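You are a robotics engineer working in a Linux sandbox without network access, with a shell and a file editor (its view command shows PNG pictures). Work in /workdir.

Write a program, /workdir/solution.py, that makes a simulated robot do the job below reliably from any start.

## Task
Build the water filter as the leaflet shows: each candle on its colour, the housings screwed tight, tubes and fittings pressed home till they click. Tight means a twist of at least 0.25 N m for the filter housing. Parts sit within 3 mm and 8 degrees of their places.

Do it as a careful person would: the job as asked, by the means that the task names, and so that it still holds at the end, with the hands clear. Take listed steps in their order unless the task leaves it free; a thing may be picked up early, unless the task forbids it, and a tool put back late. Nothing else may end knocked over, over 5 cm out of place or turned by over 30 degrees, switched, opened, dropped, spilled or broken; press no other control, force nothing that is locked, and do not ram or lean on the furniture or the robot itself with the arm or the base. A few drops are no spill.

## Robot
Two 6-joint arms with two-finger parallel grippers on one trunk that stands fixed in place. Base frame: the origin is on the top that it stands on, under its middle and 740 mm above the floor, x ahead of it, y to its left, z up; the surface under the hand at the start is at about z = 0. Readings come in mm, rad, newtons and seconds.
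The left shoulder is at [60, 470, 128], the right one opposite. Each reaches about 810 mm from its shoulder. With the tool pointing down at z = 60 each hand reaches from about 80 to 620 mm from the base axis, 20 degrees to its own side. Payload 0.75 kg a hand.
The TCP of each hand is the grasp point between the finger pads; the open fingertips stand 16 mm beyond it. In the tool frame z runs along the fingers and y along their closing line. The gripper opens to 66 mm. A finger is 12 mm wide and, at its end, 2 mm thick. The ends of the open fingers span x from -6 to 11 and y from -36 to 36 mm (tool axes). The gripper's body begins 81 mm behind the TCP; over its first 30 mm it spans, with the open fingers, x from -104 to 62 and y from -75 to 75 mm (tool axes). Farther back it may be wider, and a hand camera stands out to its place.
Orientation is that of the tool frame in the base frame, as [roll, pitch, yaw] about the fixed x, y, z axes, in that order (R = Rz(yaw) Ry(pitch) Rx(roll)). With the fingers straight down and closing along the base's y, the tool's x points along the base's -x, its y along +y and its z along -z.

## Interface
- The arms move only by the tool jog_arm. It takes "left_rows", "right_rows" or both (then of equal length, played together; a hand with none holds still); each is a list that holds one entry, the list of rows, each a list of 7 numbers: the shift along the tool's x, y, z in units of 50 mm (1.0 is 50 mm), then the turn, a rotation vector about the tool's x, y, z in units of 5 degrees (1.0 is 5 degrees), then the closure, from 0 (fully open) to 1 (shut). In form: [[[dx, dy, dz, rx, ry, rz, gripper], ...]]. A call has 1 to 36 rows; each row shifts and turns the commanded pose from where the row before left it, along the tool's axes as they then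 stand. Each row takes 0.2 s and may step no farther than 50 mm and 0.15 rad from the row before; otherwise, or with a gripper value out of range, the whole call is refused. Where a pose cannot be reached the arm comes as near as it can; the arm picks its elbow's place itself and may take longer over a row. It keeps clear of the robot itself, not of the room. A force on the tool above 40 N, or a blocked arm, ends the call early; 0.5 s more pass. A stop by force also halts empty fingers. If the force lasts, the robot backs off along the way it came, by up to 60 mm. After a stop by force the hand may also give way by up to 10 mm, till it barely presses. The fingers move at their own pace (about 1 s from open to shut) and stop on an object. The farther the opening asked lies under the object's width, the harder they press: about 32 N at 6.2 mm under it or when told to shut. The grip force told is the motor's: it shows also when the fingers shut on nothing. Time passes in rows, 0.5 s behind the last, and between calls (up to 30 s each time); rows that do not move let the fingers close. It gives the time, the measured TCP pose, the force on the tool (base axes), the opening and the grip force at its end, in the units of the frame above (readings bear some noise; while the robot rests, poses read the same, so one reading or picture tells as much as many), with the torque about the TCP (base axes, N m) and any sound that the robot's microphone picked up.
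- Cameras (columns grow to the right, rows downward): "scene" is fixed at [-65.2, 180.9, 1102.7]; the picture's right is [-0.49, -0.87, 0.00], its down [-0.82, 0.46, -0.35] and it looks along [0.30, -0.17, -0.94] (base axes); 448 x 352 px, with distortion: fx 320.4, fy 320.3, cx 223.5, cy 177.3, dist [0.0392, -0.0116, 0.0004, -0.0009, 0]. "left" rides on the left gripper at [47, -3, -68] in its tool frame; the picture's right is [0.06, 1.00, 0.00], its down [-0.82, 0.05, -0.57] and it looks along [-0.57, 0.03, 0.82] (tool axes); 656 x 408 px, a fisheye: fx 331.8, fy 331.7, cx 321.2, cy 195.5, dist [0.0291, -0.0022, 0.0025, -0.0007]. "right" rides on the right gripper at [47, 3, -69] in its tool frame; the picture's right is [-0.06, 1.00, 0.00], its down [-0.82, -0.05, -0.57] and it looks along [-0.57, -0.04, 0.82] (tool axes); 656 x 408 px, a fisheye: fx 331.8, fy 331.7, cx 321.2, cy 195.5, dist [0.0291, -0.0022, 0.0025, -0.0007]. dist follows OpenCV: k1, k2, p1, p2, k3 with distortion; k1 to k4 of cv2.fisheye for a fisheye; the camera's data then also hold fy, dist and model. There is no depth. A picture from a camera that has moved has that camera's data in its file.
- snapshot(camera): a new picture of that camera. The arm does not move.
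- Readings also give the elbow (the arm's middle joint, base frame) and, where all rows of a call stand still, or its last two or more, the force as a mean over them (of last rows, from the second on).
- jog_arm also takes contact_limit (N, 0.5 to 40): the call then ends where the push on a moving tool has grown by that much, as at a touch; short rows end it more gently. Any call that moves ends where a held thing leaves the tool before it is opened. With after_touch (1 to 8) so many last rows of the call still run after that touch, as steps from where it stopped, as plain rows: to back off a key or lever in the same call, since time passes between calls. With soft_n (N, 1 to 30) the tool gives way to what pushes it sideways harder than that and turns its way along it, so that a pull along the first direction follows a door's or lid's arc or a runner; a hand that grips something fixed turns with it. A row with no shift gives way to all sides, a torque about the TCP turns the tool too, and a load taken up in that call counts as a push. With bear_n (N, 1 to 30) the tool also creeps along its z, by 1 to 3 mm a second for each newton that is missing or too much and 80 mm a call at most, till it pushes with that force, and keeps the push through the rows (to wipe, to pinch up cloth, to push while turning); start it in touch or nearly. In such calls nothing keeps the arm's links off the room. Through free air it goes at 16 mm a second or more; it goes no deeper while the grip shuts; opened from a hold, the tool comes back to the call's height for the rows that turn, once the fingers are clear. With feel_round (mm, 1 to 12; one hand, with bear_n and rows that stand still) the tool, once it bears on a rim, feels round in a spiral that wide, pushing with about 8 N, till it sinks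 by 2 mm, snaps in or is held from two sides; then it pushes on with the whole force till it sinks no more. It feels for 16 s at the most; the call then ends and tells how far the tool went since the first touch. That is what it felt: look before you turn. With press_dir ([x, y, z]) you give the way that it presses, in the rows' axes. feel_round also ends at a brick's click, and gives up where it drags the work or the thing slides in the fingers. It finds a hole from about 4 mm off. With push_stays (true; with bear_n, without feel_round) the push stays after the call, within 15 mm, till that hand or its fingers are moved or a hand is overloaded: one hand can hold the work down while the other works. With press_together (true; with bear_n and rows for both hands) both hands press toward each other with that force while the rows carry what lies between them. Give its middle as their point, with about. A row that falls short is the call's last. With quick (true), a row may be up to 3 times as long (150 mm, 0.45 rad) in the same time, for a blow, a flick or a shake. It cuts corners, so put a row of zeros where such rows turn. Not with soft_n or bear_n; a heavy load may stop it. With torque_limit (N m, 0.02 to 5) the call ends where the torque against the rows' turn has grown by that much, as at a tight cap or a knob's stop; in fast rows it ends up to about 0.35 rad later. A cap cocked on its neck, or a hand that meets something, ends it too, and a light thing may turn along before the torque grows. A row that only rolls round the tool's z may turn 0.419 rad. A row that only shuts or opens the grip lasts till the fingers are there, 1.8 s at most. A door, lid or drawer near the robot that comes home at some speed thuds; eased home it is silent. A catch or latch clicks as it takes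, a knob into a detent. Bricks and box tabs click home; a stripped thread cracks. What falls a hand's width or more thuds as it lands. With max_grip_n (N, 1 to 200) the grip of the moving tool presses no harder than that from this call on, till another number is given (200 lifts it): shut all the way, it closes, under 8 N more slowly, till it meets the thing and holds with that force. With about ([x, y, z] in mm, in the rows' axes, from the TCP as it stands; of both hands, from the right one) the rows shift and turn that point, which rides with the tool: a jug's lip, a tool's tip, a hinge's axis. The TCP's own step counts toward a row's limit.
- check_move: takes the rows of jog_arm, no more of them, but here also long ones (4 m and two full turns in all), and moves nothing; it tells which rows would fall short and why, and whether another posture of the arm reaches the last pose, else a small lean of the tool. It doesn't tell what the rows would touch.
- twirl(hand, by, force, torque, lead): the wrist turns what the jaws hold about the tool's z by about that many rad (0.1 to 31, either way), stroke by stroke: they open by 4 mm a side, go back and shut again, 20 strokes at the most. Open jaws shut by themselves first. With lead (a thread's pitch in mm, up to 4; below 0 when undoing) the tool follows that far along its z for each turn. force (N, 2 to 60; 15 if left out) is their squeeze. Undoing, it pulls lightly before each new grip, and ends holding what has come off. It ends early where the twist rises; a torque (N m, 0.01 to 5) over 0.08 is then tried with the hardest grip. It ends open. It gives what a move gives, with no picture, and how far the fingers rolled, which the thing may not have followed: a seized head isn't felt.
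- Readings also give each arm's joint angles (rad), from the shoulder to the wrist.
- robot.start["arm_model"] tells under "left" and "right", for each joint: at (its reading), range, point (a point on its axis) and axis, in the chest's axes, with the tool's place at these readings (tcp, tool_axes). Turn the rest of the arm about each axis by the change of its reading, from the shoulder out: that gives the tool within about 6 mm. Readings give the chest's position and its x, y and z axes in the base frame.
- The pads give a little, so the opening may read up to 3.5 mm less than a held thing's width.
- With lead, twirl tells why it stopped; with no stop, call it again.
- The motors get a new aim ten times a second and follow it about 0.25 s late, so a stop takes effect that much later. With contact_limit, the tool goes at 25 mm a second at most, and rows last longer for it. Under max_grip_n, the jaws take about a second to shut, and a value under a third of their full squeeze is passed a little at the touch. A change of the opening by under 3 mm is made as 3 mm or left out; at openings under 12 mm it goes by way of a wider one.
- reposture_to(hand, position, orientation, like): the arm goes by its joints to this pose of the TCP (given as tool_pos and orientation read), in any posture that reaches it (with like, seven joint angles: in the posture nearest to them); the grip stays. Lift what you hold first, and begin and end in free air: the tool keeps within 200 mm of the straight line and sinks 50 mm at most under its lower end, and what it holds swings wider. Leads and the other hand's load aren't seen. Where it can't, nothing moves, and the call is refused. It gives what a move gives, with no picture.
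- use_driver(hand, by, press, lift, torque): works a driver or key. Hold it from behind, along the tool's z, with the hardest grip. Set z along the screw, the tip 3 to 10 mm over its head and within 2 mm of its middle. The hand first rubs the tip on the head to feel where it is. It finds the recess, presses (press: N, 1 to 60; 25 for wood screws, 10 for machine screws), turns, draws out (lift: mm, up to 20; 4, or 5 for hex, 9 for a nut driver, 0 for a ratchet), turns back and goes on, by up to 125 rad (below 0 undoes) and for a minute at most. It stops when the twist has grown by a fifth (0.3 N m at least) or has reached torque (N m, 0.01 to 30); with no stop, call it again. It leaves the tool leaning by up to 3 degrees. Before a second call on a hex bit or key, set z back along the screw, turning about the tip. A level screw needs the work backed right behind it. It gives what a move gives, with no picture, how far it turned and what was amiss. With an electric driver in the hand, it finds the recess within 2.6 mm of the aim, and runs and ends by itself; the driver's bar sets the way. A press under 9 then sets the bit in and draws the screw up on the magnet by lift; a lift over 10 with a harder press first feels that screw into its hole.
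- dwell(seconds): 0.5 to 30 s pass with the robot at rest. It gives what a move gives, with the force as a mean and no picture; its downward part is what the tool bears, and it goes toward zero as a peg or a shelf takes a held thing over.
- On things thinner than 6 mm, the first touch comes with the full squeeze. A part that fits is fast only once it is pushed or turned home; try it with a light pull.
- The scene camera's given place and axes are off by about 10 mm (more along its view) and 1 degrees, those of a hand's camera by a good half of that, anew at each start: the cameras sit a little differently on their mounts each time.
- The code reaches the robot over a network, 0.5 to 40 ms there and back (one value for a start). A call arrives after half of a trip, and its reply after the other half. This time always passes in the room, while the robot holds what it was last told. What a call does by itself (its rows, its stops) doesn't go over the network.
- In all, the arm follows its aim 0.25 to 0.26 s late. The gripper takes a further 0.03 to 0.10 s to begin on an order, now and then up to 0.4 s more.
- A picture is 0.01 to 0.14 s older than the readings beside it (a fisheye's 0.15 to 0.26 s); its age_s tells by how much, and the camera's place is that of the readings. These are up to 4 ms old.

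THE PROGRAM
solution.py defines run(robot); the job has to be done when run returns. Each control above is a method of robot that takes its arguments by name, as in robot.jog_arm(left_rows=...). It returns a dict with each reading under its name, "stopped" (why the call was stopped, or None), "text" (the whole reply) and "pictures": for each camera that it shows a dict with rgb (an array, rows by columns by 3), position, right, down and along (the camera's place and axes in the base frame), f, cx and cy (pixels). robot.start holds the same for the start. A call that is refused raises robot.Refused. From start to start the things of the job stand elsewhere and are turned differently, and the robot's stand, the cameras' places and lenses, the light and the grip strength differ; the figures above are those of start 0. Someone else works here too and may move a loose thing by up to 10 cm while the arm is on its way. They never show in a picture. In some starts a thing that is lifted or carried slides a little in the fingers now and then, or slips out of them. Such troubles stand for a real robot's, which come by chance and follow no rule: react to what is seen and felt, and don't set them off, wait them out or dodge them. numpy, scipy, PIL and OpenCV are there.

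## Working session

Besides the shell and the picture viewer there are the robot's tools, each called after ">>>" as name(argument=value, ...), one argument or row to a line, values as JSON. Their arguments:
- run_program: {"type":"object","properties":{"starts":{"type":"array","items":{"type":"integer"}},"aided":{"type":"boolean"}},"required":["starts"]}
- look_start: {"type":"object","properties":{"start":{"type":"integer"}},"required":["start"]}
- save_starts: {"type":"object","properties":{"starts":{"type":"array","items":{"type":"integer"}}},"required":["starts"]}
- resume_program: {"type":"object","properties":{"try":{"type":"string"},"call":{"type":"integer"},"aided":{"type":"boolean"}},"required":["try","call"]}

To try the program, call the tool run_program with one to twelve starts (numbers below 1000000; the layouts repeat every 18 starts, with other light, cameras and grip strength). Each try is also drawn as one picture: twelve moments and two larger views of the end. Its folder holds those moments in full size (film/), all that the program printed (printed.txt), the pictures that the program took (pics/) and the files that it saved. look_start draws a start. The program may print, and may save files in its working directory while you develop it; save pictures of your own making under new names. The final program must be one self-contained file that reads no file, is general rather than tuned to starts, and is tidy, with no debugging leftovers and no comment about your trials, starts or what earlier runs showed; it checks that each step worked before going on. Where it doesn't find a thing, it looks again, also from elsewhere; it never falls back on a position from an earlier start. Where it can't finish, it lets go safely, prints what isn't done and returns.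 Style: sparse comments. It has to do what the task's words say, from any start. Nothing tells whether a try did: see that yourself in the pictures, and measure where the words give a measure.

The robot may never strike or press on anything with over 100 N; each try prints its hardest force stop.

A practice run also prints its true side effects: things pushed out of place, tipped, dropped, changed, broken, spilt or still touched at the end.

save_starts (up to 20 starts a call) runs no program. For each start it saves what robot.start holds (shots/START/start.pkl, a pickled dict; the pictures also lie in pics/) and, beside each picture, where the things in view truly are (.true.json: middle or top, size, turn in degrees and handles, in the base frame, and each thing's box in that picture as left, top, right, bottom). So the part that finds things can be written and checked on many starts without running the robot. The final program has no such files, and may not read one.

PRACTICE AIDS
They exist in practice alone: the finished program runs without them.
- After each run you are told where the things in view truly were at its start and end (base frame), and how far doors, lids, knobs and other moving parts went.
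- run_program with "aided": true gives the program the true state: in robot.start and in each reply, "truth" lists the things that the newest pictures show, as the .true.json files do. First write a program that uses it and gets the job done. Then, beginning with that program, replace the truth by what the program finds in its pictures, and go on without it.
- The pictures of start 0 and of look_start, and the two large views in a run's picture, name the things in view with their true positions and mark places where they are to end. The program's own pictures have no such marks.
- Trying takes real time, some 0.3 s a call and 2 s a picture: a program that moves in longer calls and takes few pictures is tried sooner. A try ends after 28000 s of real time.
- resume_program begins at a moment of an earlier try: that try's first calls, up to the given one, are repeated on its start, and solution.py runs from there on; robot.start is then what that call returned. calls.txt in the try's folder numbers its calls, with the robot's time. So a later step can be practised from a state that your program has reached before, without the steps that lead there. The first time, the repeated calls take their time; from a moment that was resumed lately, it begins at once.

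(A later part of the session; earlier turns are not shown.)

```bash
cd /workdir && sed -n 1,430p src/f_job.py
```

```text
# ---------------------------------------------------------------- taking parts

# How a part is held. low: height of the lowest fingertip on it; bite: from the fingertips to the middle of the contact;
# draw: the lift that frees it from its stand; leans: the best one first; spots: where the part's axis may lie in the tool.
Hold = namedtuple('Hold', 'low bite width opening draw yaws leans banks spots squeeze ease', defaults=((0,), ((3.75, 0),), 200, 14))
ROUND = range(-180, 180, 15)
ROLLED = [side + roll for side in (0, 180) for roll in (0, 18, -18, 36, -36)]
HOLDS = {
    'ring': Hold(-.4, 3, 3.6, 17, 10, (0, 15, -15, 30, -30, 180, 165, -165, 150, -150), (0, 8, -8),
                 spots=((3.75, 26.1), (3.75, -26.1)), squeeze=14, ease=3),
    'candle': Hold(50, 12, 36.5, 56, 10, ROUND, (0, 10, 20, 30, 40)),
    'bung': Hold(10.5, 4, 22.5, 38, 18, ROUND, (0, 15, -15, 25, -25, 35, -35)),
    'housing': Hold(66, 12, 53, 66, 10, ROUND, (0, 8, 16, 24), spots=((1, 0),)),
    'tube': Hold(39, 8, 9, 28, 26, (90, -90), (0, 10, 20, 30, 40), (0, 10, -10, 20, -20)),
    'gauge': Hold(27.5, 7, 39, 56, 26, ROUND, (0, 10, 20, 30, 40)),
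    'elbow': Hold(25, 8, 15, 32, 26, (90, -90), (0, 10, 20, 30, 40)),
    'knob': Hold(4, 7, 26, 42, 10, range(-180, 180, 36), (-25, -35, -15, 0, 15, 25, 35), ease=20),
    'spout': Hold(42, 8, 8, 30, 26, (-15, -5, -25), (42, 49), ease=7),
}
PLAY_IN_HAND = {'ring': spread(1, 3), 'tube': spread((1, .5, 1), (1.5, 2, 1.5)), 'spout': spread((3, .4, 3), (1, 4, 1))}
LYING = {
    'candle': [dict(low=low, opening=opening, yaws=ROLLED) for low in (50, 28, 8) for opening in (56, 44)],
    'housing': [dict(low=low, yaws=ROLLED) for low in (66, 45, 24)],
    'bung': [dict(opening=opening, yaws=ROLLED) for opening in (38, 30)],
    'knob': [dict(opening=opening, yaws=ROLLED) for opening in (42, 34)],
    'gauge': [dict(opening=opening, yaws=ROLLED) for opening in (56, 47)],
    'tube': [dict(low=24, bite=3, width=58.5, opening=66), dict(low=24, bite=3, spots=((3.75, 25), (3.75, -25)), ease=9)],
    'elbow': [dict(low=26, bite=5, width=30, opening=opening, spots=((3.75, -7 * side),), yaws=(90 - 90 * side,))
              for side in (1, -1) for opening in (48, 38)],
}

# How a part goes in. level: its foot when seated; entry: how far above that it meets its socket; top: where fingertips can
# press it; turns: those at which it fits; sure: how far it has to sink to be in; aside: from where its socket shows well;
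# free: how far above its seat it is let go.
Socket = namedtuple('Socket', 'level entry top clicks turns sure aside free', defaults=(None, False, ROUND, 4.5, (0, 0), 0))
SOCKETS = {
    'ring': Socket(30.8, 14, free=17),
    'candle': Socket(DISC, 12, (0, 11, 75)),
    'bung': Socket(109.8, 9, (0, 0, 18), sure=2),
    'housing': Socket(34, 94, aside=(-45, 0)),
    'tube': Socket(29, 19, (0, 0, 53.5), True, (0, 180)),
    'gauge': Socket(29, 19, (0, 0, 43), True, (0,)),
    'elbow': Socket(29, 19, (0, 0, 41), True, (0,), aside=(20, 6)),
    'knob': Socket(35.5, 11, (0, 0, 19), True),
    'spout': Socket(29, 19, None, True, (0,), aside=(7, -24)),
}
PITCH, TURNS, TIGHT = 3., 3., .6

# The leaflet: each part with its place on the head.
STEPS = [(name, shift(x, y, SOCKETS[name.split()[-1]].level) @ turn('z', 180 * (name == 'spout'))) for name, x, y in [
    *((colour + ' candle' if sort == 'candle' else sort, 0, y)
      for sort in ('ring', 'candle', 'bung', 'housing') for colour, y in BOSSES.items()),
    ('tube', NEAR_ROW, -45), ('tube', NEAR_ROW, 45), ('gauge', NEAR_ROW, 120), ('elbow', 0, 147.9),
    ('spout', 0, -147.9), ('knob', NEAR_ROW, -120)]]


Way = namedtuple('Way', 'effort hold G place')


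def faces_right(part, off):
    """Whether a part is turned as the leaflet shows; the dial of a gauge is read only while it stands."""
    turns, unread = SOCKETS[part.sort].turns, part.sort == 'gauge' and part.model is not None
    return turns is ROUND or not unread and any(abs(yaw_of(turn('z', yaw) @ off)) < 6 for yaw in turns)


def seats(part, place):
    """The turns in which a part may enter its socket. A fallen fitting can be stood there askew, to be turned afterwards."""
    more = {'gauge': ROUND, 'elbow': (45, -45, 135, -135)}.get(part.sort, ()) if part.fallen else ()
    turns = [turn('z', yaw) for yaw in (*SOCKETS[part.sort].turns, *more)]
    return [(0 if faces_right(part, T) else 20 + abs(yaw_of(T)) / 4, place @ T) for T in turns]


def heading_to(arm, point):
    return np.degrees(np.arctan2(*(point - arm.points[1])[1::-1]))


def grasp_pose(hold, yaw, lean, bank, spot):
    slant = np.radians(min(abs(lean), 90))
    height = hold.low + hold.bite * np.cos(slant) + 5 * np.sin(slant)
    return hand_at([0, 0, height], yaw, lean, bank) @ shift(-spot[0], -spot[1], hold.bite - 15)


def holds_for(part):
    hold = HOLDS[part.sort]
    if part.sort == 'ring' and part.fallen:
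        return [hold._replace(yaws=ROUND, leans=(0, 12, -12), banks=(0, 15, -15, 35, -35), opening=13, ease=6)]
    if not part.fallen or tilt_of(part.T) < 20:
        return [hold]
    leans = (0, *(sign * lean for sign in (1, -1) for lean in (10, 20, 30, 35, 40, 45, 50, 60, 75, 90, 105, 120, 130, 140)))
    level = hold._replace(yaws=(0, 180), leans=leans, banks=(0,))
    holds = [level._replace(**change) for change in LYING[part.sort]]
    if tilt_of(part.T) > 160:
        return [holds[0]._replace(yaws=range(-180, 180, 18), leans=(*leans, 160, -160, 180), low=FALLEN[part.name].middle - 5)]
    return holds + [hold] if tilt_of(part.T) < 45 else holds


def grasps(part, hold):
    """The tool's poses on a part, each with a penalty for its slant and for how much the ground shortens its bite."""
    for bank, lean, spot, yaw in product(hold.banks, hold.leans, hold.spots, hold.yaws):
        G, short = grasp_pose(hold, yaw, lean, bank, spot), 0.
        A = part.T @ G
        if A[2, 2] > -.55:
            continue
        if part.fallen:
            tips = apply(A, list(product((-1.2, 8.7), (-hold.width / 2, hold.width / 2), [15])))
            short = max(part.lowest(part.T) + .3 - tips[:, 2].min(), 0) / -A[2, 2]
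        if short < hold.bite + 1:
            slant = min(((lean - hold.leans[0]) / hold.ease) ** 2, 15) + (bank / 10) ** 2 + (2 * short / hold.bite) ** 2
            yield G @ shift(z=-short), slant + (30 * A[2, 1] ** 2 + 20 / (hold.opening - hold.width) if part.fallen else 0)


class Job:
    def __init__(self, robot):
        self.robot = robot
        self.right, self.left = Arm(robot, 'right'), Arm(robot, 'left')
        self.room = Room([self.right, self.left])
        self.loads = {self.right: None, self.left: None}
        self.busy = self.right

    def carry(self, arm):
        """Takes the held part over its socket. The spout stays higher till it is seen, as it can slide far in the fingers."""
        part = self.loads[arm]
        T = shift(z=SOCKETS[part.sort].entry + 18) @ self.room.head @ part.place @ inv(part.hold)
        travel(self.room, arm, raised(arm, T, T[2, 3] + 20) if part.sort == 'spout' else T, part)
        if part.sort == 'spout':
            self.see_hold(arm, arm.look())

    def park(self, arm):
        if self.loads[arm]:
            self.carry(arm)
        else:
            travel(self.room, arm, hand_at([280, np.sign(arm.points[0, 1]) * 400, 260]))

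    def use(self, arm):
        if self.busy is not arm:
            self.park(self.busy)
        self.busy = arm

    def prepare(self):
        room, right, left = self.room, self.right, self.left
        left.unbend(hand_at([280, 400, 280]))
        right.unbend(hand_at([280, -400, 280]))
        left.move(hand_at([280, 400, 280]))
        room.head = calibrate(right)
        right.closure, pictures = 0., []
        for spot, yaw, lean in (((160, -200, 235), 85, -12), ((330, -60, 225), 20, 12), ((350, -280, 230), 0, 15),
                                ((400, -420, 230), 0, 10), ((270, -400, 230), -85, 12), ((175, -343, 220), -90, 23)):
            right.move(hand_at(spot, yaw, lean), wait=1)
            pictures.append(right.look())
        right.move(hand_at([280, -400, 260]))
        room.wall = find_border(pictures[4:], -90, 450, 1000)[0]
        leaflet, length = find_border(pictures[1:4], 0, room.head[0, 3] + 70, LEAFLET + 15)
        room.leaflet = None if leaflet is None else (leaflet, max(LEAFLET - length / 2, length / 2))
        calibrate(left, room.head)
        left.closure = 0.
        for spot, yaw, lean in (((340, 200, 225), -60, 5), ((170, 180, 225), -60, 5)):
            left.move(hand_at(spot, yaw, lean), wait=1)
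            pictures.append(left.look())
        left.move(hand_at([280, 400, 260]))
        for picture in pictures:
            room.update(picture)
        room.map_ground(pictures)
        return True

    def plan(self, arm, part, places, to_table=False):
        """The best way to hold a part so that it can go to one of some places, each given with a penalty."""
        room, socket, posts, starts, ways, costs, bound = self.room, SOCKETS[part.sort], self.room.posts(part), [], [], {}, 400
        for hold in holds_for(part):
            wide, narrow = hand_points(hold.opening), hand_points(min(hold.width + 10, OPEN))
            for G, effort in grasps(part, hold):
                A = part.T @ G
                if to_table or G[2, 2] < -.6:
                    effort += 15 * sum(np.abs(to_vec(inv(A) @ T) / spread(8, 12)).max() < 1 for T in part.tried)
                    stops = [A, A @ shift(z=-50), part.slide @ A, shift(z=hold.draw + 15) @ part.slide @ A]
                    starts.append((effort + cost(room, arm, stops, wide, posts, bound - effort, part.fallen), hold, G, narrow))
        for effort, hold, G, hand in sorted(starts, key=lambda start: start[0]):
            for penalty, place in places:
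                B = shift(z=socket.free) @ room.head @ place @ G
                key = (hold.width, *B[:3].round(2).flat)
                if effort + penalty < bound and B[2, 2] < -.6:
                    if key not in costs:
                        stops = [B, B @ shift(z=-40), shift(z=35 if to_table else socket.entry + 18) @ B]
                        costs[key] = cost(room, arm, stops, hand, posts, bound - effort, to_table)
                    ways.append(Way(effort + penalty + costs[key], hold, G, place))
                    bound = min(bound, ways[-1].effort + 10)
        ways = {id(way.G): way for way in sorted(ways, key=lambda way: -way.effort)}.values()
        for way in sorted(ways, key=lambda way: way.effort)[:15]:
            if way.effort < bound and arm.may_go(part.T @ way.G) and arm.may_go(part.slide @ part.T @ way.G):
                return way
        return Way(np.inf, None, None, None)

    def look_at(self, arm, spot, *how, **more):
        """A picture of a spot, or none if the arm cannot get to see it."""
        arm.closure = 0.
        way = route(self.room, arm, vantage(self.room, arm, spot, *how, **more))
        if way is None:
            return []
        follow(arm, way)
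        return [arm.look()]

    def search(self, arm, part):
        """Pictures of where a part or its like was last seen, then of the places round there, then of the whole table."""
        known = [other.T[:2, 3] for other in [part] + self.room.parts
                 if other.sort == part.sort and other.T is not None and not other.fitted]
        last = known[0] if known else self.room.head[:2, 3]
        spots = sorted(product((430, 290, 150), range(-540, 200, 140)), key=lambda spot: np.linalg.norm(spot - last))
        for spot in [last + step for step in ((0, 0), (-80, 0), (80, 0), (0, 80), (0, -80))] + spots:
            yield from self.look_at(arm, spot, sought=part if part.lost else None)

    def find(self, arm, part):
        for k, picture in enumerate(self.search(arm, part)):
            if part in self.room.update(picture) or part.T is not None and part.moved and self.room.confirm(picture, part):
                return
            log(' not seen', self.robot.n)
            if part.moved and k == 2:
                break
            if k == 4:
                part.T = None
        part.lost = True
        raise Trouble('no %s stands ready' % part.name)

    def find_fallen(self, arm, part, place):
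        """Seeks a part in any pose, and makes sure of it from several sides."""
        room, fallen, doubted = self.room, FALLEN[part.name], []
        for picture in self.search(arm, part):
            guesses = [found.T @ shift(z=fallen.middle) for found in room.sight_fallen(picture, part)]
            spots = [spot for spot in guesses if sum(apart(spot, other) < 25 for other in doubted) < 2]
            log(' sought', self.robot.n, len(guesses), [T[:3, 3] for T in spots[:1]])
            if not spots:
                continue
            pictures = self.look_at(arm, spots[0][:3, 3], 200, sought=part)
            for _ in range(2):
                pictures += self.look_at(arm, spots[0][:3, 3], 180, 25, pictures, part)
            best = room.pin_down([picture] + pictures, part)
            log(' lies', self.robot.n, best.T[:3, 3], tilt_of(best.T), part.lowest(best.T), best.hits, best.tried, nt(self, part, best.T))
            if best.hits > max(.45 * best.tried, 70) and -6 < part.lowest(best.T) < 140:
                room.map_ground([picture] + pictures, fallen.colour)
                part.lies(best.T)
                if part.sort == 'gauge' and part.model is None:
                    part.T = read_dial((pictures + [picture])[0], part.T)
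                off = inv(room.head @ place) @ part.T
                part.fitted = np.hypot(*off[:2, 3]) < 3.5 and off[2, 3] < 13 and tilt_of(off) < 25 and faces_right(part, off)
                part.place = place @ turn('z', yaw_of(off))
                return
            doubted.append(spots[0])
        raise Trouble('no %s is found' % part.name)

    def see_spout(self, arm, spout):
        """Only from straight above does the hook show which way it points."""
        return any(self.room.confirm(picture, spout) for picture in self.look_at(arm, apply(spout.T, [0, 20, 0]), 330, -15))

    def track(self, arm, part, mm, degrees, needed=True):
        """Sees again where a part is that the hand is about to take."""
        sigma = spread((mm, mm, .5), (.3, .3, degrees if part.sort in ('tube', 'elbow', 'knob') else .01))
        middle = pose(p=part.T[:3, 3])
        if part.fallen:
            sigma, middle = spread((mm, mm, .3), (.3, .3, degrees / 3)), part.middle(part.T)
        model = placed(part.model or part.kind.model, inv(middle) @ part.T)
        found = refine(arm.look().behind(self.room.screens(part)), model, middle, sigma, (2 * mm + 6, 10, 6, 3, 2), around(mm), .5)
        log(' track', self.robot.n, dg(inv(middle) @ found.T), found.hits, found.tried)
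        if found.hits >= max((.25 if part.fallen else .33) * found.tried, 12):
            part.T = found.T @ inv(middle) @ part.T
        elif needed:
            raise Trouble('the %s is not where it was' % part.name)

    def grasp(self, arm, part, way):
        _, hold, G, place = way
        if G is None:
            raise Trouble('the %s cannot be reached' % part.name)
        log(' plan', arm.side, round(way.effort), 'lean', round(tilt_of(G @ DOWN)), 'from', (part.T @ G)[:3, 2], 'to', (place @ G)[:3, 2], hold.width)
        arm.closure = 1 - hold.opening / OPEN
        part.tried.append(part.T @ G)
        travel(self.room, arm, part.T @ G @ shift(z=-50))
        self.track(arm, part, 7, 8)
        arm.reach(part.T @ G @ shift(z=-28), part.T @ G @ shift(z=-8), stride=12)
        self.track(arm, part, 2, 2, len(part.tried) < 2)
        if not (part.fallen and arm.move(part.T @ G, stride=2.5, contact_limit=25)):
            arm.settle(part.T @ G, within=1.3, height=.7, tries=5)
        pads = shift(3.75, 0, 15 - hold.bite)
        off = to_vec(inv(arm.tool @ pads) @ part.T @ G @ pads)
        log(' at', dg(from_vec(off)), arm.force)
        if np.linalg.norm(off[:3]) > 5:
            raise Trouble('the hand does not get to the %s' % part.name)
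        part.hold, part.width, part.place = pads @ from_vec(off * [1, 0, 1, 0, 1, 0]) @ inv(G @ pads), hold.width, place
        part.fitted, part.moved, part.mishaps, part.source = False, True, 0, part.slide @ part.T
        self.loads[arm], arm.heard = part, ''
        arm.grip(0, max_grip_n=hold.squeeze)
        log(' width', arm.width, arm.reply[arm.side + '_finger_force'])
        self.check_hold(arm)
        if part.slide[:3, 3].any():
            slide, part.slide = part.slide, np.eye(4)
            arm.reach(slide @ arm.tool, stride=7)

    def take(self, arm, part, way):
        self.grasp(arm, part, way)
        arm.reach(shift(z=way.hold.draw + 15) @ arm.tool, stride=8)
        self.check_hold(arm)

    def rests(self, arm, part):
        """Places on the bare table for a part, the better the more upright it is and the easier it is taken from there."""
        room, fitter = self.room, self.right if self.loads[self.right] in (None, part) else self.left
        fitter = arm if part.sort == 'gauge' else fitter
        hand, posts, places = hand_points(min(HOLDS[part.sort].opening + 10, OPEN)), room.posts(part), []

        def efforts(arm, spot, lean):
            poses = [hand_at(spot + 20 * UP, yaw, lean) for yaw in range(0, 360, 36)]
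            return np.minimum([cost(room, arm, [T, T @ shift(z=-50)], hand, posts, 200, True) for T in poses], 200)

        spots = sorted(room.bare_spots(),
                       key=lambda bare: np.sort(efforts(fitter, bare[0], 45))[:4].mean() + min(efforts(arm, bare[0], 25)) - 3 * bare[1])
        for (rank, (spot, _)), tilt in product(enumerate(spots[:1 + part.relays]), FALLEN[part.name].rests):
            slant = 0 if tilt == 180 and part.sort == 'candle' else tilt
            idle = (slant == 180) * (200 if rank < part.relays else 40 * part.relays)
            for (k, effort), face in product(enumerate(efforts(fitter, spot, slant % 180 / 2)), (0, 180) if part.sort in FLAT else ROLLED):
                T = turn('z', 36 * k) @ turn('y', -tilt) @ turn('z', face)
                T = pose(p=spot - [*part.middle(T)[:2, 3], part.lowest(T)]) @ T
                places.append((15 + 5 * rank + slant / 3 + idle + min(effort, 40 + effort / 20), inv(room.head) @ T))
        return sorted(places, key=lambda place: place[0])

    def lay_down(self, arm, part):
        """Puts the held part on the bare table, to take it afresh."""
        room, hand = self.room, hand_points(min(part.width + 12, OPEN))

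        def effort(penalty, place):
            T = room.head @ place @ inv(part.hold)
            return penalty + cost(room, arm, [T, T @ shift(z=-40), shift(z=35) @ T], hand, room.posts(part), low=True)

        for _, place in sorted(self.rests(arm, part), key=lambda rest: effort(*rest))[:8]:
            rest = room.head @ place
            way = route(room, arm, shift(z=35) @ rest @ inv(part.hold), part)
            if way:
                break
        log(' lay', self.robot.n, rest[:3, 3], tilt_of(rest))
        follow(arm, way)
        self.see_hold(arm, arm.look())
        arm.move(shift(z=12) @ rest @ inv(part.hold), rest @ inv(part.hold), stride=4, contact_limit=25)
        self.let_go(arm)
        part.fallen, part.relays, part.tried = True, part.relays + 1, part.tried[:1]
        self.recover(arm)

    def holds(self, arm):
        width = self.loads[arm].width
        return abs(arm.width - width) < min(4, .5 * width)

    def check_hold(self, arm):
        part = self.loads[arm]
        if not self.holds(arm):
            raise Trouble('the %s is not in the fingers' % part.name)
        part.T = arm.tool @ part.hold

    def see_hold(self, arm, picture):
        """Learns how the part lies in the fingers now; tells whether that could be made out."""
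        self.check_hold(arm)
        part, pads = self.loads[arm], shift(4, 0, 7)
        model = placed(part.kind.whole or part.model or part.kind.model, inv(pads) @ part.hold)
        sigma = PLAY_IN_HAND.get(part.sort, spread((1, .3, 1), (.3, 2, .5)))
        slips = [turn('y', sign * angle) for angle in (10, 22, 35, 48) for sign in (1, -1)]
        slips += [shift(x, 0, z) for x, z in ((0, 4), (4, 0), (-4, 0), (0, -4), (0, 9), (4, 5))]
        if part.sort == 'spout':
            slips += [pose(p=-way * part.hold[:3, 2]) @ turn('y', angle) for way in (7, 14, 21, 28) for angle in (0, -10, 10, -20)]
        found = refine(picture, model, arm.tool @ pads, sigma, (16, 10, 6, 3, 2), slips, .75)
        if found.hits < .6 * found.tried:
            slips += [turn(axis, angle) for axis in 'xz' for angle in (12, -12, 25, -25, 40, -40)]
            rolled = refine(picture, model, arm.tool @ pads, spread((3, 1, 3), 6), (24, 16, 10, 6, 3, 2), slips, .75)
            log(' rolled', self.robot.n, dg(inv(arm.tool @ pads) @ rolled.T), rolled.hits, rolled.tried, 'not', found.hits)
            found = rolled if rolled.hits > 1.25 * found.hits else found
        log(' hand', self.robot.n, dg(inv(arm.tool @ pads) @ found.T), found.hits, found.tried)
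        clear = found.hits > .35 * found.tried
        if clear:
            part.hold = inv(arm.tool) @ found.T @ inv(pads) @ part.hold
        part.T = arm.tool @ part.hold
        return clear

    def see_head(self, picture, part):
        """The head as it stands in this picture, which is truer close by than the arm's own reckoning."""
        room = self.room
        picture = picture.behind(room.screens(part) + ([] if part.sort == 'ring' else list(part.posts() + [0, 0, 1, 0, 0])))
        nudges = around(5) + around(12, 8)
        found = refine(picture, room.assembly, room.head, spread((3, 3, 1), (.15, .15, .5)), (14, 8, 5, 3, 2), nudges, .5)
        log(' head', dg(inv(room.head) @ found.T), found.hits, found.tried)
        if found.tried < 30:
            return room.head
        room.head_lost = found.hits < max((.2 if part.mishaps else .35) * found.tried, 15)
        if room.head_lost:
            raise Trouble('the head is not where it was')
        if apart(found.T @ part.place, room.head @ part.place) > 2.5 and found.hits > 50:
            room.move_head(found.T)
        return found.T

    def find_head_again(self, arm):
        room = self.room
        travel(room, arm, vantage(room, arm, apply(room.head, [-30, 100 * (arm is self.left), 0]), 370), self.loads[arm])
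        picture = arm.look()
        nudges = [step @ turn('z', yaw) for k in range(7) for step in around(17 * k, max(6 * k, 1)) for yaw in (0, 8, -8)]
        found = refine(picture, room.assembly, room.head, spread((15, 15, 1), (.2, .2, 6)), (16, 8, 4, 2), nudges, .5)
        log(' head again', self.robot.n, dg(inv(room.head) @ found.T), found.hits, found.tried)
        if found.hits > max(.3 * found.tried, 80):
            room.move_head(found.T)
        room.head_lost = False

    def hover(self, arm, place, height, aside=(0, 0)):
        """Holds the part over its place; returns that place as seen from there."""
        part = self.loads[arm]
        self.check_hold(arm)
        arm.reach(self.room.head @ shift(*aside, height) @ place @ inv(part.hold), stride=10)
        picture = arm.look()
        clear, T = self.see_hold(arm, picture), shift(z=SOCKETS[part.sort].free) @ self.room.head @ place @ inv(part.hold)
        spare = self.room.spare(T, hand_points(arm.width), self.room.posts(part))
        log(' spare', round(spare, 1))
        if part.name in FALLEN and not (clear and spare > -6 and arm.joints_for(T) is not None):
            part.lost = True
            raise Trouble('the %s sits badly in the fingers' % part.name)
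        return self.see_head(picture, part) @ place

    def height(self, arm, seat):
        return (inv(seat) @ arm.tool @ self.loads[arm].hold)[2, 3]

    def is_in(self, arm, part, seat, height):
        """Whether the held part has clicked, or else looks to be in its socket below some height."""
        if 'snap' in arm.heard:
            return True
        self.see_hold(arm, arm.look())
        off = inv(seat) @ part.T
        log(' seen', dg(off), nt(self, part, seat))
        return off[2, 3] < height and np.hypot(*off[:2, 3]) < 6.5 and tilt_of(off) < 12

    def sink(self, arm, part, seat):
        """Lowers the held part onto its socket, and feels for the opening if it lands on the rim."""
```

```bash
cd /workdir && sed -n 430,860p src/f_job.py
```

```text
        """Lowers the held part onto its socket, and feels for the opening if it lands on the rim."""
        socket = SOCKETS[part.sort]
        entry, inside = socket.entry, socket.entry - socket.sure
        for level in (entry - 3.5, max(entry - 8, 3)):
            arm.move(seat @ shift(z=level) @ inv(part.hold), stride=3)
            log(' in', dg(inv(seat) @ arm.tool @ part.hold), arm.force)
            if not inside < self.height(arm, seat) < level + 1.5:
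                break
        for force in (9, 12) if part.sort == 'bung' else ():
            if self.height(arm, seat) > inside:
                arm.bear(-force * UP, part.hold[:3, 3])
                log(' borne', dg(inv(seat) @ arm.tool @ part.hold), arm.force)
        if self.height(arm, seat) > inside and part.sort != 'bung':
            arm.push(5, bear_n=5, feel_round=4, press_dir=[float(v) for v in -arm.tool[2, :3]])
            log(' felt', dg(inv(seat) @ arm.tool @ part.hold), arm.force)

    def enter(self, arm, part):
        """Brings the held part into its socket."""
        socket = SOCKETS[part.sort]
        self.carry(arm)
        for nudge in [np.eye(4)] * 2 + around(1.5, 3):
            seat = self.hover(arm, part.place, socket.entry + 8, socket.aside)
            if any(socket.aside):
                arm.reach(seat @ shift(z=socket.entry + 8) @ inv(part.hold), stride=8)
            arm.settle(seat @ nudge @ shift(z=socket.entry + 2.5) @ inv(part.hold), part.hold[:3, 3], .7, 1.2)
            log(' over', self.robot.n, dg(inv(seat) @ arm.tool @ part.hold), nt(self, part, seat))
            arm.heard = ''
            self.sink(arm, part, seat @ nudge)
            if self.is_in(arm, part, seat, socket.entry - socket.sure + .5):
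                return seat
            arm.move(shift(z=socket.entry + 8 - self.height(arm, seat)) @ arm.tool, stride=5)
        raise Trouble('the %s does not go in' % part.name)

    def press(self, arm, part, seat):
        """Presses the held part straight down, ever harder, till it clicks or is home."""
        clicks = SOCKETS[part.sort].clicks
        while self.height(arm, seat) > 4:
            before = self.height(arm, seat)
            arm.move(seat @ shift(z=max(before - 7, 1.5)) @ inv(part.hold), stride=3.5)
            log(' down', dg(inv(seat) @ arm.tool @ part.hold), arm.force)
            if self.height(arm, seat) > before - 2.5:
                break
        for force in (12, 16, 20, 24, 28, 31, 34, 36):
            arm.bear(-force * UP, part.hold[:3, 3])
            height = self.height(arm, seat)
            log(' press', force, dg(inv(seat) @ arm.tool @ part.hold), arm.force, arm.heard, nt(self, part, seat))
            home = 'snap' in arm.heard and force >= 20 if clicks else force >= 24 and height < .8
            if home or height < (-9 if part.sort == 'spout' else -3.5):
                break
        arm.bear(-2 * UP, part.hold[:3, 3])
        if clicks and not self.is_in(arm, part, seat, 8):
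            raise Trouble('the %s has missed its socket' % part.name)

    def hook(self, arm, part):
        """Hooks the ring's far side over its boss and draws it snug, so that it falls home when let go."""
        grip = unit(apply(inv(part.hold), [3.75, 0, 13]) * [1, 1, 0])
        dip = pose(p=26 * grip) @ pose(rot(np.radians(8) * np.cross(grip, UP))) @ pose(p=-26 * grip)
        travel(self.room, arm, shift(z=44) @ self.room.head @ part.place @ dip @ inv(part.hold), part)
        seat = self.hover(arm, part.place @ dip, 32) @ inv(dip)
        level = DISC + 2.2 - part.place[2, 3] - apply(inv(part.hold), [(-1.2, 0, 15), (8.7, 0, 15)])[:, 2].min()
        for slack, height, within in ((3, 7, 1.), (3, 0, 1.5), (-1, 0, .6)):
            arm.settle(seat @ pose(p=(level + height) * UP - slack * grip) @ dip @ inv(part.hold), part.hold[:3, 3], within, 1., 5)
            log(' hook', self.robot.n, dg(inv(seat) @ arm.tool @ part.hold), grip, arm.force)
        self.check_hold(arm)

    def cover(self, arm, part):
        """Lowers a housing over its candle onto the thread."""
        travel(self.room, arm, shift(z=112) @ self.room.head @ part.place @ inv(part.hold), part)
        seat = self.hover(arm, part.place, 106, SOCKETS['housing'].aside)
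        arm.reach(seat @ shift(z=104) @ inv(part.hold), stride=15)
        arm.settle(seat @ shift(z=97) @ inv(part.hold), part.hold[:3, 3], 1.5, 3)
        arm.reach(*(seat @ shift(z=height) @ inv(part.hold) for height in (75, 45)), stride=8)
        seat = self.hover(arm, part.place, 20)
        arm.settle(seat @ shift(z=13.7) @ inv(part.hold), part.hold[:3, 3], .6, 2)
        log(' over', self.robot.n, dg(inv(seat) @ arm.tool @ part.hold), arm.force)
        arm.move(seat @ shift(z=5.7) @ inv(part.hold), stride=3, wait=1)
        log(' in', dg(inv(seat) @ arm.tool @ part.hold), arm.force)
        if (inv(seat) @ arm.tool @ part.hold)[2, 3] > 12.7:
            raise Trouble('the housing does not get down to its thread')
        return seat

    def screw(self, arm, seat):
        """Turns a housing down stroke by stroke: briskly at first, slowly near the end of its thread."""
        heading = heading_to(arm, seat[:3, 3])
        turned, stroke, brisk = 0., 2.4, 2 * np.pi * TURNS - .9
        arm.reach(hand_at(apply(seat, [0, 0, 90]), np.degrees(np.arctan2(-arm.tool[0, 1], arm.tool[1, 1]))))
        while turned < 2 * np.pi * (TURNS + 1):
            start = hand_at(apply(seat, [0, 0, 82.7 + PITCH * max(TURNS - turned / 2 / np.pi, 0)]), heading + np.degrees(stroke / 2))
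            arm.reach(start)
            arm.settle(start, (0, 0, 0), 1, 3, 3)
            if abs(arm.grip(0, max_grip_n=200) - HOLDS['housing'].width) > 4:
                raise Trouble('the housing is not in the fingers')
            first, stopped = arm.q[5], None
            quick = np.clip(brisk - turned, 0, stroke)
            for angle, step in ((quick, .3), (stroke - quick, .035)):
                n = int(np.ceil(angle / step))
                if n and not stopped:
                    row = [0., 0., float(PITCH * angle / n / 2 / np.pi / 50), 0., 0., float(np.degrees(angle / n) / 5), 1.]
                    stopped = arm.jog([row] * n, torque_limit=.2)['stopped']
            turned += arm.q[5] - first
            log(' turn', self.robot.n, round(np.degrees(turned)), dg(inv(start) @ arm.tool), arm.force, arm.torque, nt(self, 'housing', seat))
            if stopped:
                for _ in range(12):
                    arm.jog([[0., 0., 0., 0., 0., .15, 1.]] + arm.still(3))
                    log('   tight', dg(inv(start) @ arm.tool), arm.torque, nt(self, 'housing', seat))
                    if arm.torque[2] > TIGHT:
                        arm.grip(OPEN)
                        return
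            arm.grip(OPEN)
        self.reseat(arm, seat, heading)
        raise Trouble('the housing does not come tight')

    def reseat(self, arm, seat, heading):
        """A housing that spins freely has missed its thread: lifts it a little and sets it down again."""
        T = hand_at(apply(seat, [0, 0, 80]), heading)
        arm.reach(T)
        arm.settle(T, (0, 0, 0), 1, 2, 4)
        arm.grip(0)
        arm.move(shift(z=15) @ T, stride=3)
        arm.settle(shift(z=15) @ T, (0, 0, 80), .7, 6, 4)
        arm.move(shift(z=6) @ T, stride=2, wait=1)
        log(' reseated', dg(inv(T) @ arm.tool), arm.force, nt(self, 'housing', seat))
        arm.grip(OPEN)

    def let_go(self, arm):
        part = self.loads[arm]
        part.T, part.hold, self.loads[arm] = arm.tool @ part.hold, None, None
        arm.grip(min(max(arm.width, part.width) + 12, OPEN))

    def inspect(self, arm, part, leeway=0.):
        """Draws back and tells whether a part is home: by its click, or else by how it looks."""
        room, socket = self.room, SOCKETS[part.sort]
        arm.back_off(80 if part.sort == 'spout' else 40)
        part.T = room.head @ part.place
        if socket.clicks and 'snap' in arm.heard:
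            log(' AFTER snap', self.robot.n, nt(self, part, part.T))
            return True
        if part.sort == 'ring':
            arm.move(pose(p=(part.T - arm.tool)[:3, 3] * [1, 1, 0]) @ arm.tool)
        arm.grip(OPEN)
        picture = arm.look()
        head = self.see_head(picture, part)
        screens = room.screens(part) + (list(posts_at(head, HEAD_POSTS)) if part.sort == 'ring' else [])
        nudges = [shift(z=6), shift(z=12), *around(4)]
        found = refine(picture.behind(screens), part.kind.model, head @ part.place, spread(3, 4), nudges=nudges, enough=.5)
        off = inv(head @ part.place) @ found.T
        log(' AFTER', part.sort, self.robot.n, dg(off), found.hits, found.tried, nt(self, part, found.T), arm.heard)
        if part.sort == 'housing':
            room.move_head(head)
        part.T = room.head @ part.place @ off
        there = found.hits > .35 * found.tried and np.hypot(*off[:2, 3]) < 4
        part.fitted = there or part.sort == 'housing'
        part.lost = not part.fitted and part.name in FALLEN
        height, tilt = {'ring': (1.7, 4), 'bung': (1., 6)}.get(part.sort, (2., 6))
        return there and off[2, 3] < height + leeway and tilt_of(off) < tilt and not socket.clicks

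    def poise(self, arm, part, poses):
        """Brings the shut fingers over the best of some poses; returns that pose as seen from there."""
        posts, hand = self.room.posts(part), hand_points(0)
        T = min(poses, key=lambda T: (tilt_of(T @ DOWN) / 5) ** 2 + cost(self.room, arm, [T, shift(z=25) @ T], hand, posts))
        arm.closure = .5
        travel(self.room, arm, shift(z=25) @ T)
        T = inv(self.room.head) @ T
        T = self.see_head(arm.look(), part) @ T
        arm.grip(0, max_grip_n=200)
        return T

    def tamp(self, arm, part):
        """Presses a part that stands too high home with the fingertips."""
        socket, seat = SOCKETS[part.sort], self.room.head @ part.place
        top = apply(seat, socket.top)
        T = self.poise(arm, part, [hand_at(top, yaw_of(seat) + yaw, lean) @ shift(-3.75, 0, -15)
                                   for yaw in HOLDS[part.sort].yaws for lean in (0, 10, 20)])
        arm.settle(pose(p=apply(part.T, socket.top) - top + 4 * UP) @ T, within=.7)
        arm.move(T, stride=3)
        foot = apply(inv(T), seat[:3, 3])
        for force in (10, 17, 24, 30, 34, 36) if socket.clicks else (10, 17, 24, 30):
            if 'snap' not in arm.heard and arm.tool[2, 3] > T[2, 3] - 4:
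                arm.bear(force * unit(seat[:3, 3] - top), foot)
                log(' tamp', force, dg(inv(T) @ arm.tool), arm.force, arm.heard, nt(self, part, seat))
        arm.bear(-2 * UP, foot)

    def nudge(self, arm, part):
        """Strokes the high side of a ring that hangs askew outward and down over its boss."""
        out, middle = -unit(part.T[:3, 2] * [1, 1, 0]), (self.room.head @ part.place)[:3, 3] * [1, 1, 0]
        heading = np.degrees(np.arctan2(out[1], out[0]))
        T = self.poise(arm, part, [hand_at(middle + 22.5 * out + 55 * UP, heading + back + yaw) @ shift(edge, 0, -15)
                                   for back, edge in ((0, -8.7), (180, 1.2)) for yaw in (0, 25, -25)])
        arm.settle(T, within=.7, height=1.5)
        sunk = 8.5
        for outward in (1, 2.7, 3.5):
            arm.move(pose(p=outward * out - max(min(sunk + 1.5, 11.5), sunk) * UP) @ T, stride=3)
            sunk = T[2, 3] - arm.tool[2, 3]
            log(' nudge', dg(inv(T) @ arm.tool), arm.force, nt(self, part, T))
        if sunk > 9.3:
            arm.bear(0 * UP, [3.75, 0, 15])
            arm.settle(pose(p=2.8 * out - 7.5 * UP) @ T, within=.7, height=1.5, tries=4)
            arm.move(pose(p=3.8 * out - 17 * UP) @ T, stride=3)
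            log(' nudge', dg(inv(T) @ arm.tool), arm.force, nt(self, part, T))

    def fetch(self, arm, part, place):
        """Gets a part into the hand, fit to go to its place; tells whether that needs no further step."""
        if part.lost:
            if part.hold is not None:
                self.lay_down(arm, part)
            self.find_fallen(arm, part, place)
            return False
        if part.sort == 'spout':
            self.present_spout(part, place)
        elif not part.fallen:
            self.find(arm, part)
        part.lost = part.fallen or len(part.tried) > 1 and part.name in FALLEN
        way = direct = self.plan(arm, part, seats(part, place))
        if part.fallen and direct.effort > 60 + 50 * part.relays:
            relay = self.plan(arm, part, self.rests(arm, part), True)
            log(' relay?', direct.effort, relay.effort)
            way = relay if relay.effort < direct.effort + 10 else direct
        self.take(arm, part, way)
        part.lost = way is not direct
        return way is direct

    def attempt(self, arm, part, place):
        """One step toward fitting a part, from wherever it is now; tells whether it is home."""
        part.fitted &= part.sort != 'spout'
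        if part.fitted and part.sort != 'housing':
            (self.nudge if part.sort == 'ring' else self.tamp)(arm, part)
            home = self.inspect(arm, part, .9 * (part.sort != 'ring'))
            part.fitted &= home or not SOCKETS[part.sort].clicks
            return home
        if (part.lost or part.hold is None and not part.fitted) and not self.fetch(arm, part, place):
            return False
        seat = self.room.head @ place
        if part.sort == 'ring':
            self.hook(arm, part)
        elif part.sort != 'housing':
            seat = self.enter(arm, part)
            if not faces_right(part, inv(place) @ part.place):
                self.let_go(arm)
                part.lost = True
                self.recover(arm)
                return False
            self.press(arm, part, seat)
        elif not part.fitted:
            seat = self.cover(arm, part)
        else:
            arm.closure = 0.
            travel(self.room, arm, hand_at(apply(seat, [0, 0, 135]), heading_to(arm, seat[:3, 3])))
        if not part.fitted:
            self.let_go(arm)
            part.fitted, part.fallen, part.model = True, False, None
        if part.sort == 'housing':
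            self.screw(arm, seat)
        return self.inspect(arm, part)

    def recover(self, arm):
        """Gets the hand out of the work after a mishap."""
        part = self.loads[arm]
        if part:
            arm.jog(arm.still(3))
            part.mishaps += 1
            part.lost |= part.name in FALLEN and part.mishaps > 1
            if not self.holds(arm):
                part.T, part.hold, self.loads[arm] = arm.tool @ part.hold, None, None
                part.lost |= part.name in FALLEN and np.linalg.norm((part.T - part.source)[:3, 3]) > 8
        if not self.loads[arm] and arm.tool[2, 3] < 150:
            arm.grip(min(arm.width + 10, OPEN))
            arm.back_off(30)
        if arm.tool[2, 3] < 215:
            arm.move(raised(arm, arm.tool, min(arm.tool[2, 3] + 110, 225)), stride=15)

    def put_back(self, arm):
        """Returns a held part to where it was taken from, or else lays it on the table."""
        part = self.loads[arm]
        if not part:
            return
        home, draw = part.source @ inv(part.hold), HOLDS[part.sort].draw
        way = route(self.room, arm, shift(z=draw + 15) @ home, part)
        if part.name in FALLEN and (part.fallen or way is None or arm.joints_for(home) is None):
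            return self.lay_down(arm, part)
        follow(arm, way)
        arm.settle(shift(z=draw) @ home, part.hold[:3, 3])
        arm.move(home, stride=4, contact_limit=25)
        self.let_go(arm)
        self.recover(arm)

    def persist(self, step, failure, tries=5):
        """Repeats a step till it tells that it has worked."""
        for _ in range(tries):
            try:
                if self.room.head_lost:
                    self.find_head_again(self.busy)
                if step():
                    return
            except (Trouble, self.robot.Refused):
                log(' TROUBLE', self.robot.n, sys.exc_info()[1])
                with suppress(Trouble):
                    self.recover(self.busy)
        raise Trouble(failure)

    def choose_arm(self, part, place):
        arms = [self.left, self.right] if part.sort in IN_TRAY else [self.right]
        arms = [arm for arm in arms if self.loads[arm] is (None if part.hold is None else part)]
        if len(arms) > 1 and part.T is not None:
            arms.sort(key=lambda arm: arm is not self.busy if part.fitted else np.linalg.norm(part.T[:3, 3] - arm.points[1]))
            if not (part.fitted or part.lost):
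                arms.sort(key=lambda arm: self.plan(arm, part, seats(part, place)).effort)
        self.use(arms[0])
        return arms[0]

    def install(self, name, place):
        parts = [part for part in self.room.parts if part.name == name and not part.done]
        if name != 'bung':
            parts.sort(key=lambda part: np.inf if part.T is None else np.linalg.norm(part.T[:3, 3] - self.right.points[1]))
        part, self.right.heard, self.left.heard = parts[0], '', ''
        log('=====', part.name, self.robot.n, self.robot.t)
        self.persist(lambda: self.attempt(self.choose_arm(part, place), part, place), 'the %s could not be fitted' % name, 20)
        part.done = True

    def clear_way(self, name, place):
        if name == 'bung' and place[1, 3] > 0:
            self.persist(self.free_bungs, 'the bungs cannot be reached')
        if name == 'elbow':
            self.persist(self.fetch_spout, 'the spout cannot be taken')

    def free_bungs(self):
        """Slides the strip of bungs out of the corner beside the plinth; it is slid back with the last of them."""
        arm, parts = self.right, self.room.parts
        bungs = [part for part in parts if part.name == 'bung']
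        places = seats(bungs[0], shift(z=SOCKETS['bung'].level))
        log('===== slide', self.robot.n)
        self.use(arm)
        for bung in bungs:
            if bung.T is None:
                self.find(arm, bung)
        bungs.sort(key=lambda bung: bung.T[0, 3])
        parts[:] = bungs + [part for part in parts if part not in bungs]
        self.find(arm, bungs[1])
        stands, way, efforts = [bung.T for bung in bungs], unit((bungs[2].T - bungs[0].T)[:3, 3] * [1, 1, 0]), {}
        for distance in range(0, 121, 20):
            for bung, T in zip(bungs, stands):
                bung.T = pose(p=distance * way) @ T
            efforts[distance] = self.plan(arm, bungs[0], places).effort + distance / 8 + 8 * (distance > 0)
            if efforts[distance] < 20 + distance / 8:
                break
        for bung, T in zip(bungs, stands):
            bung.T = T
        slide = pose(p=min(efforts, key=efforts.get) * way)
        log(' efforts', efforts)
        if slide[:3, 3].any():
            bungs[2].slide = slide
            self.grasp(arm, bungs[2], self.plan(arm, bungs[2], places))
            self.let_go(arm)
            bungs[2].slide = inv(slide)
            for bung in bungs[:2]:
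                bung.T = slide @ bung.T
        return True

    def fetch_spout(self):
        """The spout stands in the way of the elbow, so it is taken up before its turn."""
        spout, place = self.room.parts[-1], dict(STEPS)['spout']
        log('===== fetch spout', self.robot.n)
        if spout.hold is None:
            self.fetch(self.right, spout, place)
        self.use(self.left)
        return True

    def present_spout(self, spout, place):
        """The left hand turns the spout in its tray, so that the right hand can take it the way round that it needs."""
        left, right = self.left, self.right
        self.use(right if spout.moved and spout.T[1, 3] < 0 else left)
        if spout.moved:
            self.see_spout(self.busy, spout)
        else:
            self.find(left, next(part for part in self.room.parts if part.name == 'elbow'))
        stand, toward, efforts = spout.T, unit((right.points[1] - spout.T[:3, 3]) * [1, 1, 0]), {}

        def turned(T, angle, distance):
            return upright(T[:3, 3] + distance * toward, angle) @ pose(T[:3, :3])

        for angle, distance in product((0, 25, 45, 65), (0, 15, 30)) if stand[1, 3] > 0 else [(0, 0)]:
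            spout.T = turned(stand, angle, distance)
            efforts[angle, distance] = self.plan(right, spout, [(0, place)]).effort + angle / 15 + distance / 3 + 3 * (angle + distance > 0)
        spout.T = stand
        for change in np.array(sorted(efforts, key=efforts.get)):
            log(' turn spout', *change)
            if not change.any():
                break
            way = self.plan(left, spout, [(0, inv(self.room.head) @ turned(stand, *change))])
            if way.hold:
                self.use(left)
                self.grasp(left, spout, way)
                left.reach(*(shift(z=2) @ turned(spout.T, *share * change) @ inv(spout.hold) for share in np.linspace(0, 1, 15)))
                left.reach(shift(z=-2) @ left.tool)
                self.check_hold(left)
                self.let_go(left)
                left.back_off(80)
                self.see_spout(left, spout)
                break
        self.use(right)

    def finish(self):
        """Puts back whatever is still held and takes both hands clear of the work."""
        for arm in sorted(self.loads, key=lambda arm: arm is not self.busy):
            for step in (self.recover, self.put_back, self.park):
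                try:
                    step(arm)
                except (Trouble, self.robot.Refused) as trouble:
                    print('While clearing away:', trouble)


def run(robot):
    job, left_to_do = Job(robot), list(STEPS)
    try:
        job.persist(job.prepare, 'the work place cannot be made out', 3)
        while left_to_do:
            job.clear_way(*left_to_do[0])
            job.install(*left_to_do[0])
            left_to_do.pop(0)
        print('The water filter is built.')
    except (Trouble, robot.Refused) as trouble:
        print('Stopped: %s. Not fitted: %s.' % (trouble, ', '.join(name for name, _ in left_to_do)))
    if job.room.head is not None:
        job.finish()
```

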